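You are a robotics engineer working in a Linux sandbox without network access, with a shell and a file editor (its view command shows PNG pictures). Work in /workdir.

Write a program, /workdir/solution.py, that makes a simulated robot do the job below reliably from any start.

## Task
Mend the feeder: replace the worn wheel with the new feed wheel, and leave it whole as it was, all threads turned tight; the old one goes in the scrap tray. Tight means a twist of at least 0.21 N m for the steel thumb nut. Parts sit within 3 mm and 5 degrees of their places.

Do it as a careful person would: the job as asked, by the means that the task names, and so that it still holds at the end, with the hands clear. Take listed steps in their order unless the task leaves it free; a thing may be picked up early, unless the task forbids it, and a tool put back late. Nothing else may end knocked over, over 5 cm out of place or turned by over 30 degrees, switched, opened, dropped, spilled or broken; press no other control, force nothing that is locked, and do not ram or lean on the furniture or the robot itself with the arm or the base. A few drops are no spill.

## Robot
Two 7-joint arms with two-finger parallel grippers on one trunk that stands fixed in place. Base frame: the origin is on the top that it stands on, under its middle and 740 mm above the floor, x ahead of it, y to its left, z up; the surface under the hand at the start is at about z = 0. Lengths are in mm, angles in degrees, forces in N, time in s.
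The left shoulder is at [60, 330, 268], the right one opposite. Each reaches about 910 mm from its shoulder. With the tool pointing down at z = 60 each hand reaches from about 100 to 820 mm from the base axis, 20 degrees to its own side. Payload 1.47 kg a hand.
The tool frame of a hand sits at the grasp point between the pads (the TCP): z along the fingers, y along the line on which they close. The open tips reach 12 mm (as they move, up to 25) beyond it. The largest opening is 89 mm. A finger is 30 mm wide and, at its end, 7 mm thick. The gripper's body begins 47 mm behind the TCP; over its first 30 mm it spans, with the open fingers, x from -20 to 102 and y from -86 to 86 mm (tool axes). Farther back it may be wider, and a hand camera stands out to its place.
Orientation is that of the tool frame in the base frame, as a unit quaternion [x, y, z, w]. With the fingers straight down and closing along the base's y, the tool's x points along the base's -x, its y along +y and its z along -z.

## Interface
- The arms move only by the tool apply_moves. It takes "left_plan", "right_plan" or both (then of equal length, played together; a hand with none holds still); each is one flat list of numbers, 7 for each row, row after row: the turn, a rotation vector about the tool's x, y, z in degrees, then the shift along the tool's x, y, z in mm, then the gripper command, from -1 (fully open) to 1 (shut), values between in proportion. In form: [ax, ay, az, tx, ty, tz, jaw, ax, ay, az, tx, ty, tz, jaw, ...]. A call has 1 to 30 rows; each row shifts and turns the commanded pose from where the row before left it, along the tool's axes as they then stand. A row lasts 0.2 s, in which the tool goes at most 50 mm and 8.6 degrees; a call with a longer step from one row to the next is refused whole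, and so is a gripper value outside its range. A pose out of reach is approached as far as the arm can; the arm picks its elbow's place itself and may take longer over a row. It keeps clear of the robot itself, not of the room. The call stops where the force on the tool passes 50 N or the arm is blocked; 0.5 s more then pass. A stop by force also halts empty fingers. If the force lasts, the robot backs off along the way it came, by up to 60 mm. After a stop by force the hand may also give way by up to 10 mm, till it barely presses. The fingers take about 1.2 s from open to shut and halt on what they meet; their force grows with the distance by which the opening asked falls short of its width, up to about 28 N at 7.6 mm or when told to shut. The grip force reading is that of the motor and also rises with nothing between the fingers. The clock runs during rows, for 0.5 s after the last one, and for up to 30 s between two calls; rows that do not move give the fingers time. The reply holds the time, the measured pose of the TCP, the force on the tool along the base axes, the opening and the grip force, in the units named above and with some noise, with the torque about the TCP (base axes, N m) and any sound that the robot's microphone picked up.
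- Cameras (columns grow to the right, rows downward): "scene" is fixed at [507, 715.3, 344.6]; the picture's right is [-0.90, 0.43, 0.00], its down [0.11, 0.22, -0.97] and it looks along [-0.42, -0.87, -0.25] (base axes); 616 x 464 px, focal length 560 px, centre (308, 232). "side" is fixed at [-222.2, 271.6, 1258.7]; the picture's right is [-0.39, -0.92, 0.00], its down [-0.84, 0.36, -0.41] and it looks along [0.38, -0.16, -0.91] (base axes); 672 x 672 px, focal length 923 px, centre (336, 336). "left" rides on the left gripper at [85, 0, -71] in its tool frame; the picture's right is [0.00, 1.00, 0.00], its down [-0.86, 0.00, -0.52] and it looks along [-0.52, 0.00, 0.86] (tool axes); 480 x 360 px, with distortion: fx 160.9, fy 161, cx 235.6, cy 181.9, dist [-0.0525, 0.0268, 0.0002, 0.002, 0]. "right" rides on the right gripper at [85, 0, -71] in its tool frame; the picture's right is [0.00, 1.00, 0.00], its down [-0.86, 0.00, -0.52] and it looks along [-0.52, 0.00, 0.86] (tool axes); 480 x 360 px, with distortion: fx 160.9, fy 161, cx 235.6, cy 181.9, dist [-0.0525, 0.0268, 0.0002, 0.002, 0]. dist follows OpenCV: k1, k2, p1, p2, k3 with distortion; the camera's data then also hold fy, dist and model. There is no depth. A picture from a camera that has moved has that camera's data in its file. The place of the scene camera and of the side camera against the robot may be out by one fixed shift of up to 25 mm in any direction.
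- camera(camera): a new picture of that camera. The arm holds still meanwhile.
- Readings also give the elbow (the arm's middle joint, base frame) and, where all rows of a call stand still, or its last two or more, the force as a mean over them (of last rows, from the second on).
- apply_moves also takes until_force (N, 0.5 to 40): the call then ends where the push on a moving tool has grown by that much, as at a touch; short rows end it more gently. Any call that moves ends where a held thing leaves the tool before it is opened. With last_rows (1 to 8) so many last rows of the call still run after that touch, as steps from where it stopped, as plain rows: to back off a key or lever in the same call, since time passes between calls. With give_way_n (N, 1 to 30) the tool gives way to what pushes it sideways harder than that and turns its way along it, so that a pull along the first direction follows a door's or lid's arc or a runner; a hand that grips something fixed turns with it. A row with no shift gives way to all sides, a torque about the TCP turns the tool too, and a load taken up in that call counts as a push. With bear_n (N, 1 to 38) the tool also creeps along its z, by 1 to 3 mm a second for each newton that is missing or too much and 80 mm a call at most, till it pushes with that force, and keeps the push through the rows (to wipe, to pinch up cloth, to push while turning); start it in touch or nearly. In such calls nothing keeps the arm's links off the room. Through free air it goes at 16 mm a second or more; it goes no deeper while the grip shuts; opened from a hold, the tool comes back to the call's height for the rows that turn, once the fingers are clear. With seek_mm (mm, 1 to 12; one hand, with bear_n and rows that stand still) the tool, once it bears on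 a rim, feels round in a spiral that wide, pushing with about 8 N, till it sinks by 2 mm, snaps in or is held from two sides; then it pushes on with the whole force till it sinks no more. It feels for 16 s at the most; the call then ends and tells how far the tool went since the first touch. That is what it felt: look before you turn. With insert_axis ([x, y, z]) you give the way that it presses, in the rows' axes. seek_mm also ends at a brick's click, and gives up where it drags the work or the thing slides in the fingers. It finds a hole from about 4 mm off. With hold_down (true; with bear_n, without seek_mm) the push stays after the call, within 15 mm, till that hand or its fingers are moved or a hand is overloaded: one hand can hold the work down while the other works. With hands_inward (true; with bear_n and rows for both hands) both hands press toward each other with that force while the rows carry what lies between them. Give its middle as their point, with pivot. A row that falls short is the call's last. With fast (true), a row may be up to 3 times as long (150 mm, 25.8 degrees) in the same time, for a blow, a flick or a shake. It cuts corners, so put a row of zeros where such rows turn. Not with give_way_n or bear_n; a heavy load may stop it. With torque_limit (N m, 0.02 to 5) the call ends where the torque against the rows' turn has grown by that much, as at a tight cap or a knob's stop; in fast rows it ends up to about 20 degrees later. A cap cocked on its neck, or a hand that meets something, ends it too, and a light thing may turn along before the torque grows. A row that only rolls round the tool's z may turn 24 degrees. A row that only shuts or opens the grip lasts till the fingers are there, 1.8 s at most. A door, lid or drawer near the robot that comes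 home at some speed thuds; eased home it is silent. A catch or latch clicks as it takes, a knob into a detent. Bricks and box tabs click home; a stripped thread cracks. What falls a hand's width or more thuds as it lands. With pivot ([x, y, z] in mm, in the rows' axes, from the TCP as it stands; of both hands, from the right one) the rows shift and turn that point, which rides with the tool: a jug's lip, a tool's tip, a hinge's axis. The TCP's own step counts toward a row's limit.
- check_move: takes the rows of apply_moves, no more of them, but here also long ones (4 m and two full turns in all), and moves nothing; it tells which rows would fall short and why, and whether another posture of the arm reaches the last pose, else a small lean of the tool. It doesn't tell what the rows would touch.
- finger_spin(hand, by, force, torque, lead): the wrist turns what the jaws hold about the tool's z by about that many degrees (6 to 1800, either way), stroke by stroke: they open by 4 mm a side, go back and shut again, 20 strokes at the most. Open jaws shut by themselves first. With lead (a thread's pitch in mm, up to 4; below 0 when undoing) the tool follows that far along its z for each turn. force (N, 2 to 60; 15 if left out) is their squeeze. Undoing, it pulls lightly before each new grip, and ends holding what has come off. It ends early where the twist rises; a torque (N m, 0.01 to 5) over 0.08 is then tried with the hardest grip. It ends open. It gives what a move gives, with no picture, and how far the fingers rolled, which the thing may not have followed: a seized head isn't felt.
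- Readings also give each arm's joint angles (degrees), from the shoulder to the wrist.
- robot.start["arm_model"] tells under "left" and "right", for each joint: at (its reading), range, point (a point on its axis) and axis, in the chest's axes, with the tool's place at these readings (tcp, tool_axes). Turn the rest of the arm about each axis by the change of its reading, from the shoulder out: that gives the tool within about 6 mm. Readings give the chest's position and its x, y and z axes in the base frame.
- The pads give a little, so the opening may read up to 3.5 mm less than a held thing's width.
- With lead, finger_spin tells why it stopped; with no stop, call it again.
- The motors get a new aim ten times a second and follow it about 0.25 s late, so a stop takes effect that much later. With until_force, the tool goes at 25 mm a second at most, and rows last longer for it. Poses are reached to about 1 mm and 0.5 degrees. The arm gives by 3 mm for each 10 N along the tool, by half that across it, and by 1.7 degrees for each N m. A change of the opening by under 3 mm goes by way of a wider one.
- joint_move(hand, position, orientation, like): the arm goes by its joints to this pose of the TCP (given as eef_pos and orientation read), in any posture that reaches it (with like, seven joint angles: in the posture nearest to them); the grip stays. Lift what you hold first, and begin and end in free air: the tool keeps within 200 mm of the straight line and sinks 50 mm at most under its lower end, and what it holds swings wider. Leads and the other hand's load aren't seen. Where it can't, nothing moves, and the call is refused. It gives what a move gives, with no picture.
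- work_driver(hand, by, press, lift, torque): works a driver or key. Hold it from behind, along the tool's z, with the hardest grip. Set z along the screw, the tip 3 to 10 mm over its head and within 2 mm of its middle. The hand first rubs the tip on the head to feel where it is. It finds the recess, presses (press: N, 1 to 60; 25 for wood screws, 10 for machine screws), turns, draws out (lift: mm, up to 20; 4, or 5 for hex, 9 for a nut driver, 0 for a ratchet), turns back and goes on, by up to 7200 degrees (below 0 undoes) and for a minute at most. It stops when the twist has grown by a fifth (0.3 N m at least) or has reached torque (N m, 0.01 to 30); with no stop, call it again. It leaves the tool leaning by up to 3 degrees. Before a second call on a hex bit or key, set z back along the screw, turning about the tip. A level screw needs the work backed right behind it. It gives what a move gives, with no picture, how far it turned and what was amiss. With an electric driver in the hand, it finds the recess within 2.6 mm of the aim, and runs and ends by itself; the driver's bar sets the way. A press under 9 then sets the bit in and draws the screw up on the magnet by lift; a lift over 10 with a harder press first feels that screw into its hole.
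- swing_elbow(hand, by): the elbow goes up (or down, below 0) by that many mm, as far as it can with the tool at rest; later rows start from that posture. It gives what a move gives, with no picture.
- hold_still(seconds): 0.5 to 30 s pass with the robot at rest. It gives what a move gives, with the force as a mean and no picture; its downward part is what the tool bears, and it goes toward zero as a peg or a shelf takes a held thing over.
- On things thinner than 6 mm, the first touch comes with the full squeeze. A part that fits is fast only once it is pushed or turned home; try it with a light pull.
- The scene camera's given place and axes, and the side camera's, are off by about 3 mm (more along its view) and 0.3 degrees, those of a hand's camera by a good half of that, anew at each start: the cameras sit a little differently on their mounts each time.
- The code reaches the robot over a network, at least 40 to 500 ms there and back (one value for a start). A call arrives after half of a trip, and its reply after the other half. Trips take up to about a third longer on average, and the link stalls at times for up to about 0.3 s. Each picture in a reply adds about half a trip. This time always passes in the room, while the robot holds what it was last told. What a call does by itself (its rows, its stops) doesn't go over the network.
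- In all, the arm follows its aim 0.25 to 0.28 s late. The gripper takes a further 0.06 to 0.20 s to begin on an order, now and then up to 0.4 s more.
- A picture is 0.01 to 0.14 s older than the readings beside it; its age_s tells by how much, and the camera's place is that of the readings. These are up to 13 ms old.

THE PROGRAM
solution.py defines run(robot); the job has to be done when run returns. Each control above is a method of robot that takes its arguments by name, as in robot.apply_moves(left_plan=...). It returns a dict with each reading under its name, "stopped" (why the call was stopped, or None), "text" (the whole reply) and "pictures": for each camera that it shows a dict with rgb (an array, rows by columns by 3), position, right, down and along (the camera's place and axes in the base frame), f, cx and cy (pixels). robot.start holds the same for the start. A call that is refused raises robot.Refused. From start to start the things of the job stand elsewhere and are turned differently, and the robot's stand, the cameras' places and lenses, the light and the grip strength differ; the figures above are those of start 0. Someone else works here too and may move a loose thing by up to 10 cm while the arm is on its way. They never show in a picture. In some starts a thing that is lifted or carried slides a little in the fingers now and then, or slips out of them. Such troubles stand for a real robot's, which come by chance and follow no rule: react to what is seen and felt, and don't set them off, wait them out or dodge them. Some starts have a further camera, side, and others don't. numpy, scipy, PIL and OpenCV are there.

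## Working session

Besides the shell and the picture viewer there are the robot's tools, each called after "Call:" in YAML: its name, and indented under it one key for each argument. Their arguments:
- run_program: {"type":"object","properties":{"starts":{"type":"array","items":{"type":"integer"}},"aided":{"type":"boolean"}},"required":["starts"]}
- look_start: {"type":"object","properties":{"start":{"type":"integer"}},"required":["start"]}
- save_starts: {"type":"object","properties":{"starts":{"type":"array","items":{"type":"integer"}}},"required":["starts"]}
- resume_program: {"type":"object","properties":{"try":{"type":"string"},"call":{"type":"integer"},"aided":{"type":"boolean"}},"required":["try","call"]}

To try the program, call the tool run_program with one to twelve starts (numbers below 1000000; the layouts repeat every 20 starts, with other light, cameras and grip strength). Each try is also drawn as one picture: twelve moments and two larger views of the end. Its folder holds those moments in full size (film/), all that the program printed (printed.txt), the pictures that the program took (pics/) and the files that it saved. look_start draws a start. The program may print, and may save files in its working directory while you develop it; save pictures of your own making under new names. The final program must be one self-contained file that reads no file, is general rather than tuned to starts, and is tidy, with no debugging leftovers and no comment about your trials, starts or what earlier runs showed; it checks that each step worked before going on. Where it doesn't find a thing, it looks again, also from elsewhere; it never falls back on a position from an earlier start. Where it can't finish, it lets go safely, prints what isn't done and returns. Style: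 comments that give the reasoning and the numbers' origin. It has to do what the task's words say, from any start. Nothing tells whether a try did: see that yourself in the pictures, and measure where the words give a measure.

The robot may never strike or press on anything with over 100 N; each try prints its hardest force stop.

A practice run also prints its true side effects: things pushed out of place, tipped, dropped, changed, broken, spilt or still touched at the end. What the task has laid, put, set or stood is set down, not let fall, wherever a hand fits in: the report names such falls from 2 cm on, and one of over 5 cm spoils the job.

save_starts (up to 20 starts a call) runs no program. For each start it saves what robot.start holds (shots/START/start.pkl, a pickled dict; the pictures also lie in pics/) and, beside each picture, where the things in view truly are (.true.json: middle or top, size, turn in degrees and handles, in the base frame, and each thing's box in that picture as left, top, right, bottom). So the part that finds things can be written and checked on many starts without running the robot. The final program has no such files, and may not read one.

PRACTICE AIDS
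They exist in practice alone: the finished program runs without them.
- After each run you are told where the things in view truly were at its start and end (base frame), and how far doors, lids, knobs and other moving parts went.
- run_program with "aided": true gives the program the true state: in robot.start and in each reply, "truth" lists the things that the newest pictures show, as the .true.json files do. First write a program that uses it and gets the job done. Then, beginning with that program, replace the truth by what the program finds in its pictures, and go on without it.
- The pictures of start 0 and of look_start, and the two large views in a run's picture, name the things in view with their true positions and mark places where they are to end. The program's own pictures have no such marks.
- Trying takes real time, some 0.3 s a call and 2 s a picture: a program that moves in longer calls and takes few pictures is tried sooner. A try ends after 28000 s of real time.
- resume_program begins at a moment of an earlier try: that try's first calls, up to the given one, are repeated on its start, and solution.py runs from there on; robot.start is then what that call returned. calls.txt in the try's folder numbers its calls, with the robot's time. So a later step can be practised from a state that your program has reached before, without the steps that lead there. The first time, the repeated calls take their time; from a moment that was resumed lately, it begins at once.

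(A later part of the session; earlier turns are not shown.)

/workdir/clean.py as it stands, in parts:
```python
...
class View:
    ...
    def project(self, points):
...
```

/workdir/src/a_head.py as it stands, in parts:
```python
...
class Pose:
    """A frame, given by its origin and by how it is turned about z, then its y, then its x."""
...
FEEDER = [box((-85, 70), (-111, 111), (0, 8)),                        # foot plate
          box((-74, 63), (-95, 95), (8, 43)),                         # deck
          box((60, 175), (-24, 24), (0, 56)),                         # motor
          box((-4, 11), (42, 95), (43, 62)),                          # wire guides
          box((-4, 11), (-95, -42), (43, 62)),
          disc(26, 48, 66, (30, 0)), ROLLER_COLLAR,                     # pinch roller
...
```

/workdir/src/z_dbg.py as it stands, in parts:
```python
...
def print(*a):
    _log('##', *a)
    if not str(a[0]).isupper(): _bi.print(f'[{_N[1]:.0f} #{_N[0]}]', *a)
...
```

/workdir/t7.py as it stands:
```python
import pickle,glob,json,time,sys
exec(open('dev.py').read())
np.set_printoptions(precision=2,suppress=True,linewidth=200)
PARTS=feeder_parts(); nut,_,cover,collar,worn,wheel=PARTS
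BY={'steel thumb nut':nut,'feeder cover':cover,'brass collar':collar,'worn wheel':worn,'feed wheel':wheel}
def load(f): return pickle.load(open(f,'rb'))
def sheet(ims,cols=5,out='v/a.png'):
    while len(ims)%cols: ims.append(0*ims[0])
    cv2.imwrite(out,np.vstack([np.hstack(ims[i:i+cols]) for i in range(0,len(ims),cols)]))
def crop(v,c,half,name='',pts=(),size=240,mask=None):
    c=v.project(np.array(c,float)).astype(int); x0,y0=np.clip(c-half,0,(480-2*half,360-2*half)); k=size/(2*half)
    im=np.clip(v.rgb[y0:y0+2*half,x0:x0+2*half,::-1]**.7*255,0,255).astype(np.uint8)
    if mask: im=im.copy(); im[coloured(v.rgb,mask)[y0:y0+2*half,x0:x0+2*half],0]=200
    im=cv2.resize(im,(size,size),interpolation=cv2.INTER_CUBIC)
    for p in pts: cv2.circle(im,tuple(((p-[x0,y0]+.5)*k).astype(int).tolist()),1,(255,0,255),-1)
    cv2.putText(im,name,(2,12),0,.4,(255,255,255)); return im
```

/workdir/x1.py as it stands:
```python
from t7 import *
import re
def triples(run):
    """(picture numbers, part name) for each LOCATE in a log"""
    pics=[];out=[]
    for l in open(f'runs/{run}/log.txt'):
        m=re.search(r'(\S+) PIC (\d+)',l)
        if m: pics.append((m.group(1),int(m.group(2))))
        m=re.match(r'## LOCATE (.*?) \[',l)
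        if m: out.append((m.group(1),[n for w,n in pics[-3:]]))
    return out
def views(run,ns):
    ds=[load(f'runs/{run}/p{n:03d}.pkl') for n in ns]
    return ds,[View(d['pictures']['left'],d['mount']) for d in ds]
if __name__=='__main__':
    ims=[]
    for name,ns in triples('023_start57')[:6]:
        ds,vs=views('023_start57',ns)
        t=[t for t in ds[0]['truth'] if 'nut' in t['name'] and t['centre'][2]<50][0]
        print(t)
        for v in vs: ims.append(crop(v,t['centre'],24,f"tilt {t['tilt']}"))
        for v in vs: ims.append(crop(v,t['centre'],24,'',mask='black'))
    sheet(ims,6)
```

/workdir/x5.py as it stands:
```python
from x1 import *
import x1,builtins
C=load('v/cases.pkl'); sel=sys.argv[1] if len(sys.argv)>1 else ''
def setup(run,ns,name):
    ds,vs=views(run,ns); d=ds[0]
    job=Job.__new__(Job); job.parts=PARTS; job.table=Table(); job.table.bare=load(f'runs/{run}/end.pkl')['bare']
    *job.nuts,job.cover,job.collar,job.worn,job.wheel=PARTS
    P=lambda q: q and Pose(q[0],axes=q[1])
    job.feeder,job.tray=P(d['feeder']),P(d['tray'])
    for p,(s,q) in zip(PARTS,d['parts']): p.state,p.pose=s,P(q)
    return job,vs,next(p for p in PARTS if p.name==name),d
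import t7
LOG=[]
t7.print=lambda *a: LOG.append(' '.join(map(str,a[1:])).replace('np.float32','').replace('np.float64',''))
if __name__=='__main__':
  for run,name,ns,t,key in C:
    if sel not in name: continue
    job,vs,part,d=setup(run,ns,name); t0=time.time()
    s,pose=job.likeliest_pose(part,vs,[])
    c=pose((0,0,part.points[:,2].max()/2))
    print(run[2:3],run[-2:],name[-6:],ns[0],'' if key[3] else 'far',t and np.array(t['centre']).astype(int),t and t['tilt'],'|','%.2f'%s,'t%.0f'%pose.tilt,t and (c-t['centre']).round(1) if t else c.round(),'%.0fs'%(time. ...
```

View /workdir/v/a.png

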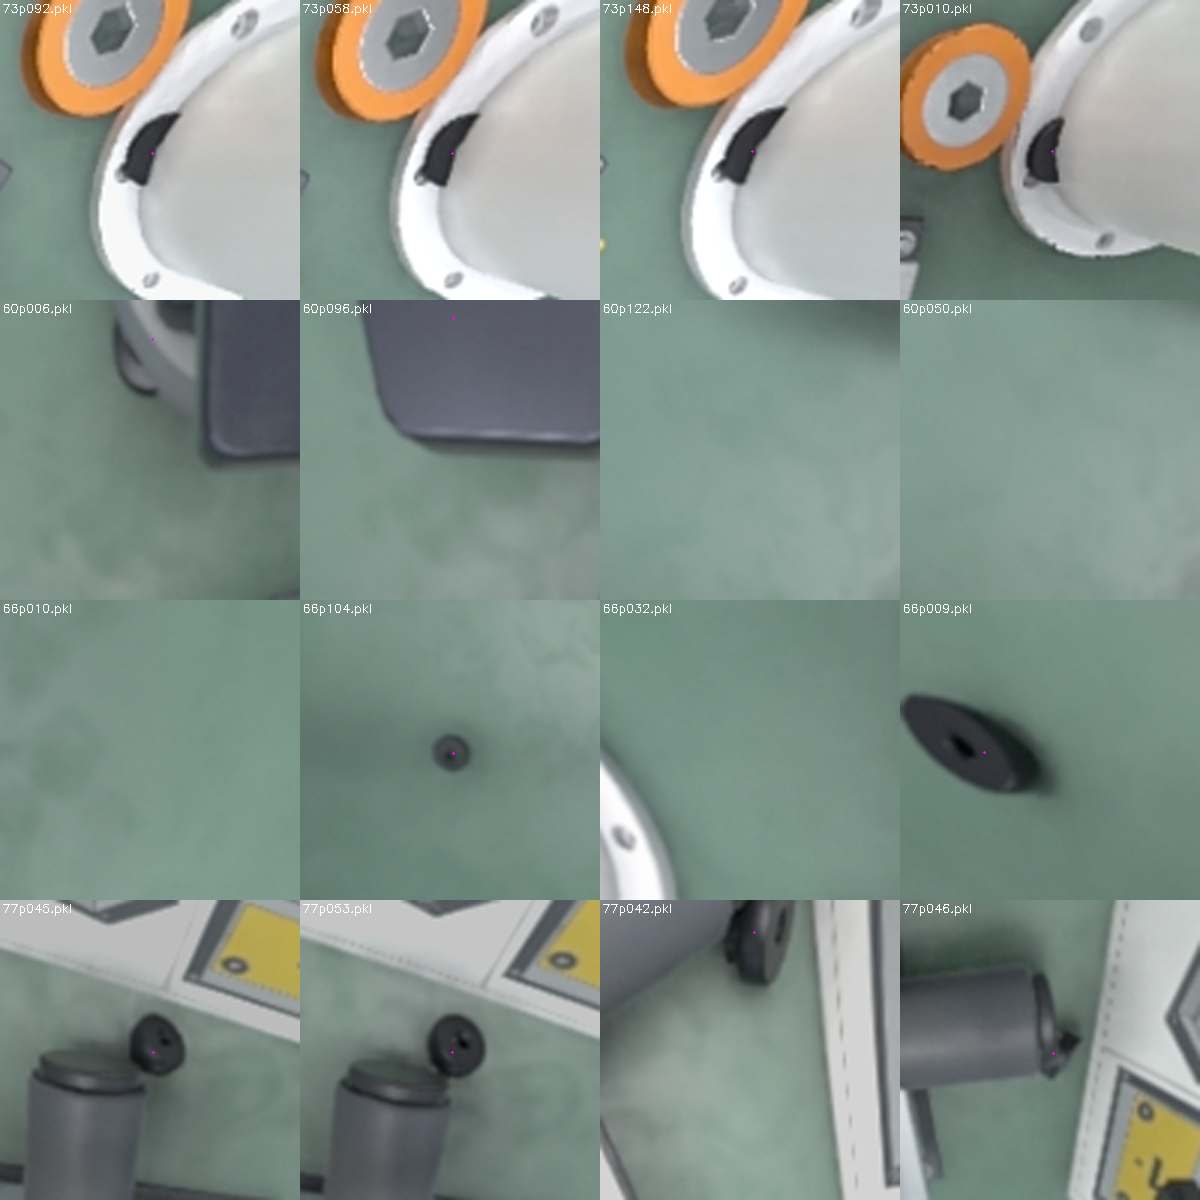

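```bash
cd /workdir && cat > y4.py <<'E'
from x5 import *
ims=[]
for run,ns in (('025_start77',[42,43,44,45,46,39]),):
    ds,vs=views(run,ns)
    for d,v in zip(ds,vs):
        F=Pose(d['feeder'][0],axes=d['feeder'][1])
        a=np.linspace(0,6.28,24)
        pts=np.vstack([np.c_[np.full(24,x),20*np.cos(a),32+20*np.sin(a)] for x in (135,175)]+[FEEDER[0]])
        ims.append(crop(v,F((120,0,30)),90,'',v.project(F(pts)),400))
sheet(ims,3)
print([t for t in ds[0]['truth']])
E
python3 y4.py; grep -h -B1 "slipped in the fingers" runs/02[0-5]_*/log.txt | grep -v -E "Trouble|^--" | wc -l; for f in runs/02[0-5]_*/log.txt; do grep -n -B6 "left the tool" $f | grep -q DROP && continue; grep -H -B3 "left the tool" $f | grep -v -E "CHK|PIC" | sed -E 's/runs.//; s/.log.txt//; s/ tl .*w / w /; s/; the comm.*//' | cut -c1-170; done | tail -80
```

```text
[{'name': 'feeder cover', 'centre': [343.0, 129.0, 97.0], 'size': [180.0, 98.0, 27.0], 'yaw': -90.0, 'tilt': 1, 'foot_top_z': [83.0, 111.0]}, {'name': 'feed wheel', 'centre': [319.0, 130.0, 57.0], 'size': [52.0, 52.0, 18.0], 'yaw': -89.0, 'tilt': 0, 'foot_top_z': [48.0, 66.0]}, {'name': 'pinch roller', 'centre': [373.0, 130.0, 57.0], 'size': [52.0, 52.0, 18.0], 'yaw': -90.0, 'tilt': 0, 'foot_top_z': [48.0, 66.0]}, {'name': 'steel thumb nut', 'centre': [349.0, 292.0, 8.0], 'size': [28.0, 28.0, 16.0], 'yaw': -168.0, 'tilt': 0, 'foot_top_z': [0.0, 16.0]}, {'name': 'steel thumb nut', 'centre': [483.0, 104.0, 12.0], 'size': [28.0, 28.0, 16.0], 'yaw': -176.0, 'tilt': 61, 'foot_top_z': [-8.0, 32.0]}, {'name': 'worn wheel', 'centre': [154.0, -71.0, 13.0], 'size': [52.0, 52.0, 18.0], 'yaw': -145.0, 'tilt': 0, 'foot_top_z': [4.0, 22.0]}, {'name': 'scrap tray', 'top': [147.0, -72.0, 4.0], 'size': [124.0, 104.0], 'yaw': -163.0}, {'name': 'scrap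 tray', 'centre': [147.0, -72.0, 14.0], 'size': [130.0, 110.0, 28.0], 'yaw': -163.0, 'tilt': 0, 'foot_top_z': [0.0, 28.0]}, {'name': 'leaflet', 'centre': [613.0, 191.0, 133.0], 'size': [420.0, 193.0, 265.0], 'yaw': -97.0, 'tilt': 0, 'foot_top_z': [0.0, 265.0]}]
45
022_start64:535 [1172.7] test>take_off>rescue>take>feel [381.6, 385.9, 65.5] h8.5 w the measured one'}
--
022_start64-723 [1552.3] test>let_go>recover>feel [196.0, 500.6, 169.7] h-39.7 w 11.9 g 26.5  
022_start64-724 [1554.2] test>let_go>recover>unfold>unfold [196.7, 501.0, 350.5] h-39.7 w 0.0 g 20.1  
022_start64-## Trouble: the part slipped in the fingers.
022_start64:725 [1555.1] test>let_go>feel [196.6, 501.0, 350.5] h-39.7 w the measured one'}
022_start68-872 [1959.6] test>take_off>rescue>take>feel [364.9, -86.9, 147.0] h216.4 w 20.2 g 25.9  
022_start68-873 [1960.7] test>take_off>rescue>take>feel [364.7, -86.8, 150.1] h216.4 w 20.2 g 25.7  
022_start68-874 [1961.8] test>take_off>park>choose>rise>move [364.5, -86.8, 170.8] h216.4 w 20.2 g 25.8  
022_start68:876 [1967.4] test>take_off>park>travel>move [351.6, -94.3, 170.2] h-12.8 w the measured one'}
023_start46-241 [432.1] put_on>fetch>pick_up>take>feel [334.1, -84.0, 38.3] h-60.6 w 51.9 g 27.3  
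023_start46-242 [434.2] put_on>travel>rise>move [334.5, -82.7, 169.6] h-60.6 w 45.7 g 1.3  {'heard': 'thud'}
023_start46-## Trouble: the part slipped in the fingers.
023_start46:243 [435.2] recover>jaws [334.5, -82.6, 169.3] h-60.6 w the measured one'}
023_start49-276 [452.1] put_on>fetch>pick_up>take>close_on>jaws [256.7, 454.9, 33.0] h31.5 w 11.9 g 28.2  
023_start49-277 [453.4] put_on>fetch>pick_up>take>feel [254.6, 455.4, 43.5] h31.6 w 11.9 g 27.8  
023_start49-278 [455.2] put_on>travel>rise>move [254.1, 453.0, 171.3] h31.5 w 9.2 g 1.7  {'heard': 'thud'}
023_start49:279 [456.3] put_on>travel>move [255.6, 446.8, 171.3] h27.8 w the measured one'}
023_start56-191 [326.5] scrap>lift_off>take>reach_round>settle>move [318.8, 180.9, 74.8] h0.1 w 66.4 g 0.1  
023_start56-192 [327.3] scrap>lift_off>take>reach_round>settle>move [319.7, 179.6, 74.9] h0.1 w 66.4 g 0.1  
023_start56-193 [329.2] scrap>lift_off>take>close_on>jaws [319.7, 179.6, 74.9] h0.1 w 51.8 g 24.7  
023_start56:194 [331.9] scrap>lift_off>take>feel [320.2, 179.1, 112.5] h0.1 w the measured one'}
--
023_start56-763 [1395.8] scrap>rescue>take>reach_round>settle>move [423.9, 363.7, 25.6] h0.1 w 65.8 g 0.0  
023_start56-764 [1396.6] scrap>rescue>take>reach_round>settle>move [425.0, 364.3, 25.6] h0.1 w 65.8 g 0.0  
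023_start56-765 [1398.5] scrap>rescue>take>close_on>jaws [424.9, 364.7, 24.7] h0.1 w 50.5 g 24.5  
023_start56:766 [1404.3] scrap>rescue>take>feel [425.8, 365.2, 119.2] h0.1 w the measured one'}
--
023_start56-858 [1571.3] scrap>rescue>take>reach_round>settle>move [422.6, 366.1, 25.8] h-0.2 w 65.7 g 0.0  
023_start56-859 [1572.1] scrap>rescue>take>reach_round>settle>move [423.7, 365.7, 24.9] h-0.2 w 65.7 g 0.0  
023_start56-860 [1573.8] scrap>rescue>take>close_on>jaws [423.6, 365.4, 25.0] h-0.1 w 51.6 g 24.3  
023_start56:861 [1577.4] scrap>rescue>take>feel [423.8, 365.5, 78.3] h-0.1 w the measured one'}
023_start57-76 [159.7] take_off>park>choose>rise>move [311.9, 57.7, 170.2] h72.8 w 25.8 g 27.9  
023_start57-78 [163.2] take_off>park>travel>move [348.2, 290.4, 171.1] h82.1 w 11.8 g 1.5  {'heard': 'thud'}
023_start57-## Trouble: the part slipped in the fingers.
023_start57:79 [164.3] recover>jaws [348.5, 290.2, 171.1] h82.1 w the measured one'}
--
023_start57-503 [1151.4] take_off>rescue>take>reach_round>feel [356.5, 288.9, 30.3] h10.6 w 41.5 g 0.0  
023_start57-504 [1152.6] take_off>rescue>take>reach_round>settle>move [357.7, 287.8, 30.5] h10.2 w 41.5 g 0.0  
023_start57-505 [1154.5] take_off>rescue>take>close_on>jaws [357.7, 287.9, 30.5] h10.2 w 27.7 g 27.9  
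023_start57:506 [1157.2] take_off>rescue>take>feel [366.7, 290.2, 60.0] h10.2 w the measured one'}
--
023_start57-574 [1322.8] take_off>rescue>take>feel [348.3, 283.5, 152.4] h-21.8 w 27.6 g 28.2  
023_start57-575 [1324.1] take_off>park>choose>rise>move [347.8, 283.3, 169.7] h-21.8 w 27.6 g 28.1  
023_start57-577 [1327.2] take_off>park>travel>move [339.7, 303.3, 169.5] h-52.7 w 27.6 g 28.1  
023_start57:578 [1329.8] take_off>park>set_down>move [341.0, 306.0, 60.7] h-52.6 w the measured one'}
023_start57-## Trouble: the part slipped in the fingers.
023_start57:579 [1330.9] recover>jaws [341.0, 306.0, 60.7] h-52.6 w the measured one'}
025_start71-141 [220.3] take_off>rescue>take>feel>_play2 [62.3, 104.6, 145.4] h205.8 w 28.0 g 20.5  
025_start71-142 [221.0] take_off>rescue>take>feel>_play2 [62.0, 104.6, 148.9] h205.7 w 28.0 g 20.5  
025_start71-143 [221.8] take_off>park>carry_over>choose>rise>move>_play2 [62.5, 105.0, 170.8] h205.7 w 28.0 g 20.9  
025_start71:145 [225.3] take_off>park>carry_over>travel>move>_play2 [172.4, 58.5, 169.4] h254.8 w the measured one'}
--
025_start71-260 [424.2] take_off>lift_off>take>reach_round>feel>_play2 [346.2, 79.3, 115.7] h-89.8 w 39.7 g 0.1  
025_start71-261 [425.6] take_off>lift_off>take>close_on>jaws>_play2 [346.1, 79.4, 115.5] h-89.8 w 12.2 g 21.1  
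025_start71-262 [427.1] take_off>lift_off>take>feel>_play2 [347.1, 79.1, 133.7] h-89.8 w 11.5 g 4.2  
025_start71:263 [428.2] take_off>park>carry_over>choose>rise>move>_play2 [347.5, 79.0, 147.5] h-89.8 w the measured one'}
--
025_start71-417 [660.1] put_on>fetch>rescue>take>reach_round>settle>move>_play2 [469.2, 200.1, 34.4] h76.8 w 66.2 g 0.1  
025_start71-418 [660.8] put_on>fetch>rescue>take>reach_round>settle>move>_play2 [470.6, 200.6, 34.2] h76.8 w 66.2 g 0.1  
025_start71-419 [662.7] put_on>fetch>rescue>take>close_on>jaws>_play2 [470.7, 200.9, 34.2] h76.7 w 51.5 g 20.4  
025_start71:420 [668.5] put_on>fetch>rescue>take>feel>_play2 [476.6, 225.1, 127.9] h76.8 w the measured one'}
--
025_start71-504 [797.0] put_on>fetch>rescue>take>reach_round>feel>_play2 [473.1, 206.6, 28.2] h70.0 w 65.8 g 0.0  
025_start71-505 [798.6] put_on>fetch>rescue>take>close_on>jaws>_play2 [472.8, 206.5, 28.1] h70.0 w 51.2 g 21.0  
025_start71-506 [805.2] put_on>fetch>rescue>take>feel>_play2 [493.3, 262.5, 129.9] h70.0 w 51.2 g 0.1  
025_start71:507 [806.4] put_on>fetch>rescue>take>feel>_play2 [493.8, 265.9, 135.3] h70.0 w the measured one'}
--
025_start71-530 [839.7] put_on>fetch>rescue>take>reach_round>feel>_play2 [490.3, 258.8, 33.1] h75.9 w 66.2 g 0.0  
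025_start71-531 [840.5] put_on>fetch>rescue>take>reach_round>settle>move>_play2 [490.2, 260.3, 34.8] h76.0 w 66.2 g 0.1  
025_start71-532 [842.3] put_on>fetch>rescue>take>close_on>jaws>_play2 [490.1, 260.3, 34.8] h75.5 w 51.6 g 20.5  
025_start71:533 [845.7] put_on>fetch>rescue>take>feel>_play2 [493.3, 273.8, 80.7] h75.7 w the measured one'}
025_start76-361 [747.7] scrap>lift_off>take>close_on>jaws>_play2 [319.5, 179.9, 74.5] h0.3 w 52.0 g 27.8  
025_start76-362 [751.2] scrap>lift_off>take>feel>_play2 [320.3, 179.5, 126.0] h0.3 w 52.0 g 27.6  
025_start76-363 [752.5] scrap>carry_over>choose>rise>move>_play2 [317.6, 178.9, 170.1] h0.3 w 52.0 g 27.6  
025_start76:365 [756.5] scrap>carry_over>travel>move>_play2 [303.3, -93.3, 169.6] h-32.3 w the measured one'}
025_start77-383 [578.3] screw_on>start_thread>fetch>pick_up>take>reach_round>settle>move>_play2 [349.9, -40.6, 28.0] h-52.0 w 41.6 g 0.1  
025_start77-384 [579.7] screw_on>start_thread>fetch>pick_up>take>close_on>jaws>_play2 [349.6, -40.4, 27.7] h-52.0 w 26.2 g 22.5  
025_start77-385 [581.0] screw_on>start_thread>fetch>pick_up>take>feel>_play2 [348.9, -40.3, 41.1] h-51.8 w 26.2 g 23.0  
025_start77:386 [583.3] screw_on>start_thread>travel>rise>move>_play2 [350.2, -42.4, 169.8] h-52.0 w the measured one'}
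```

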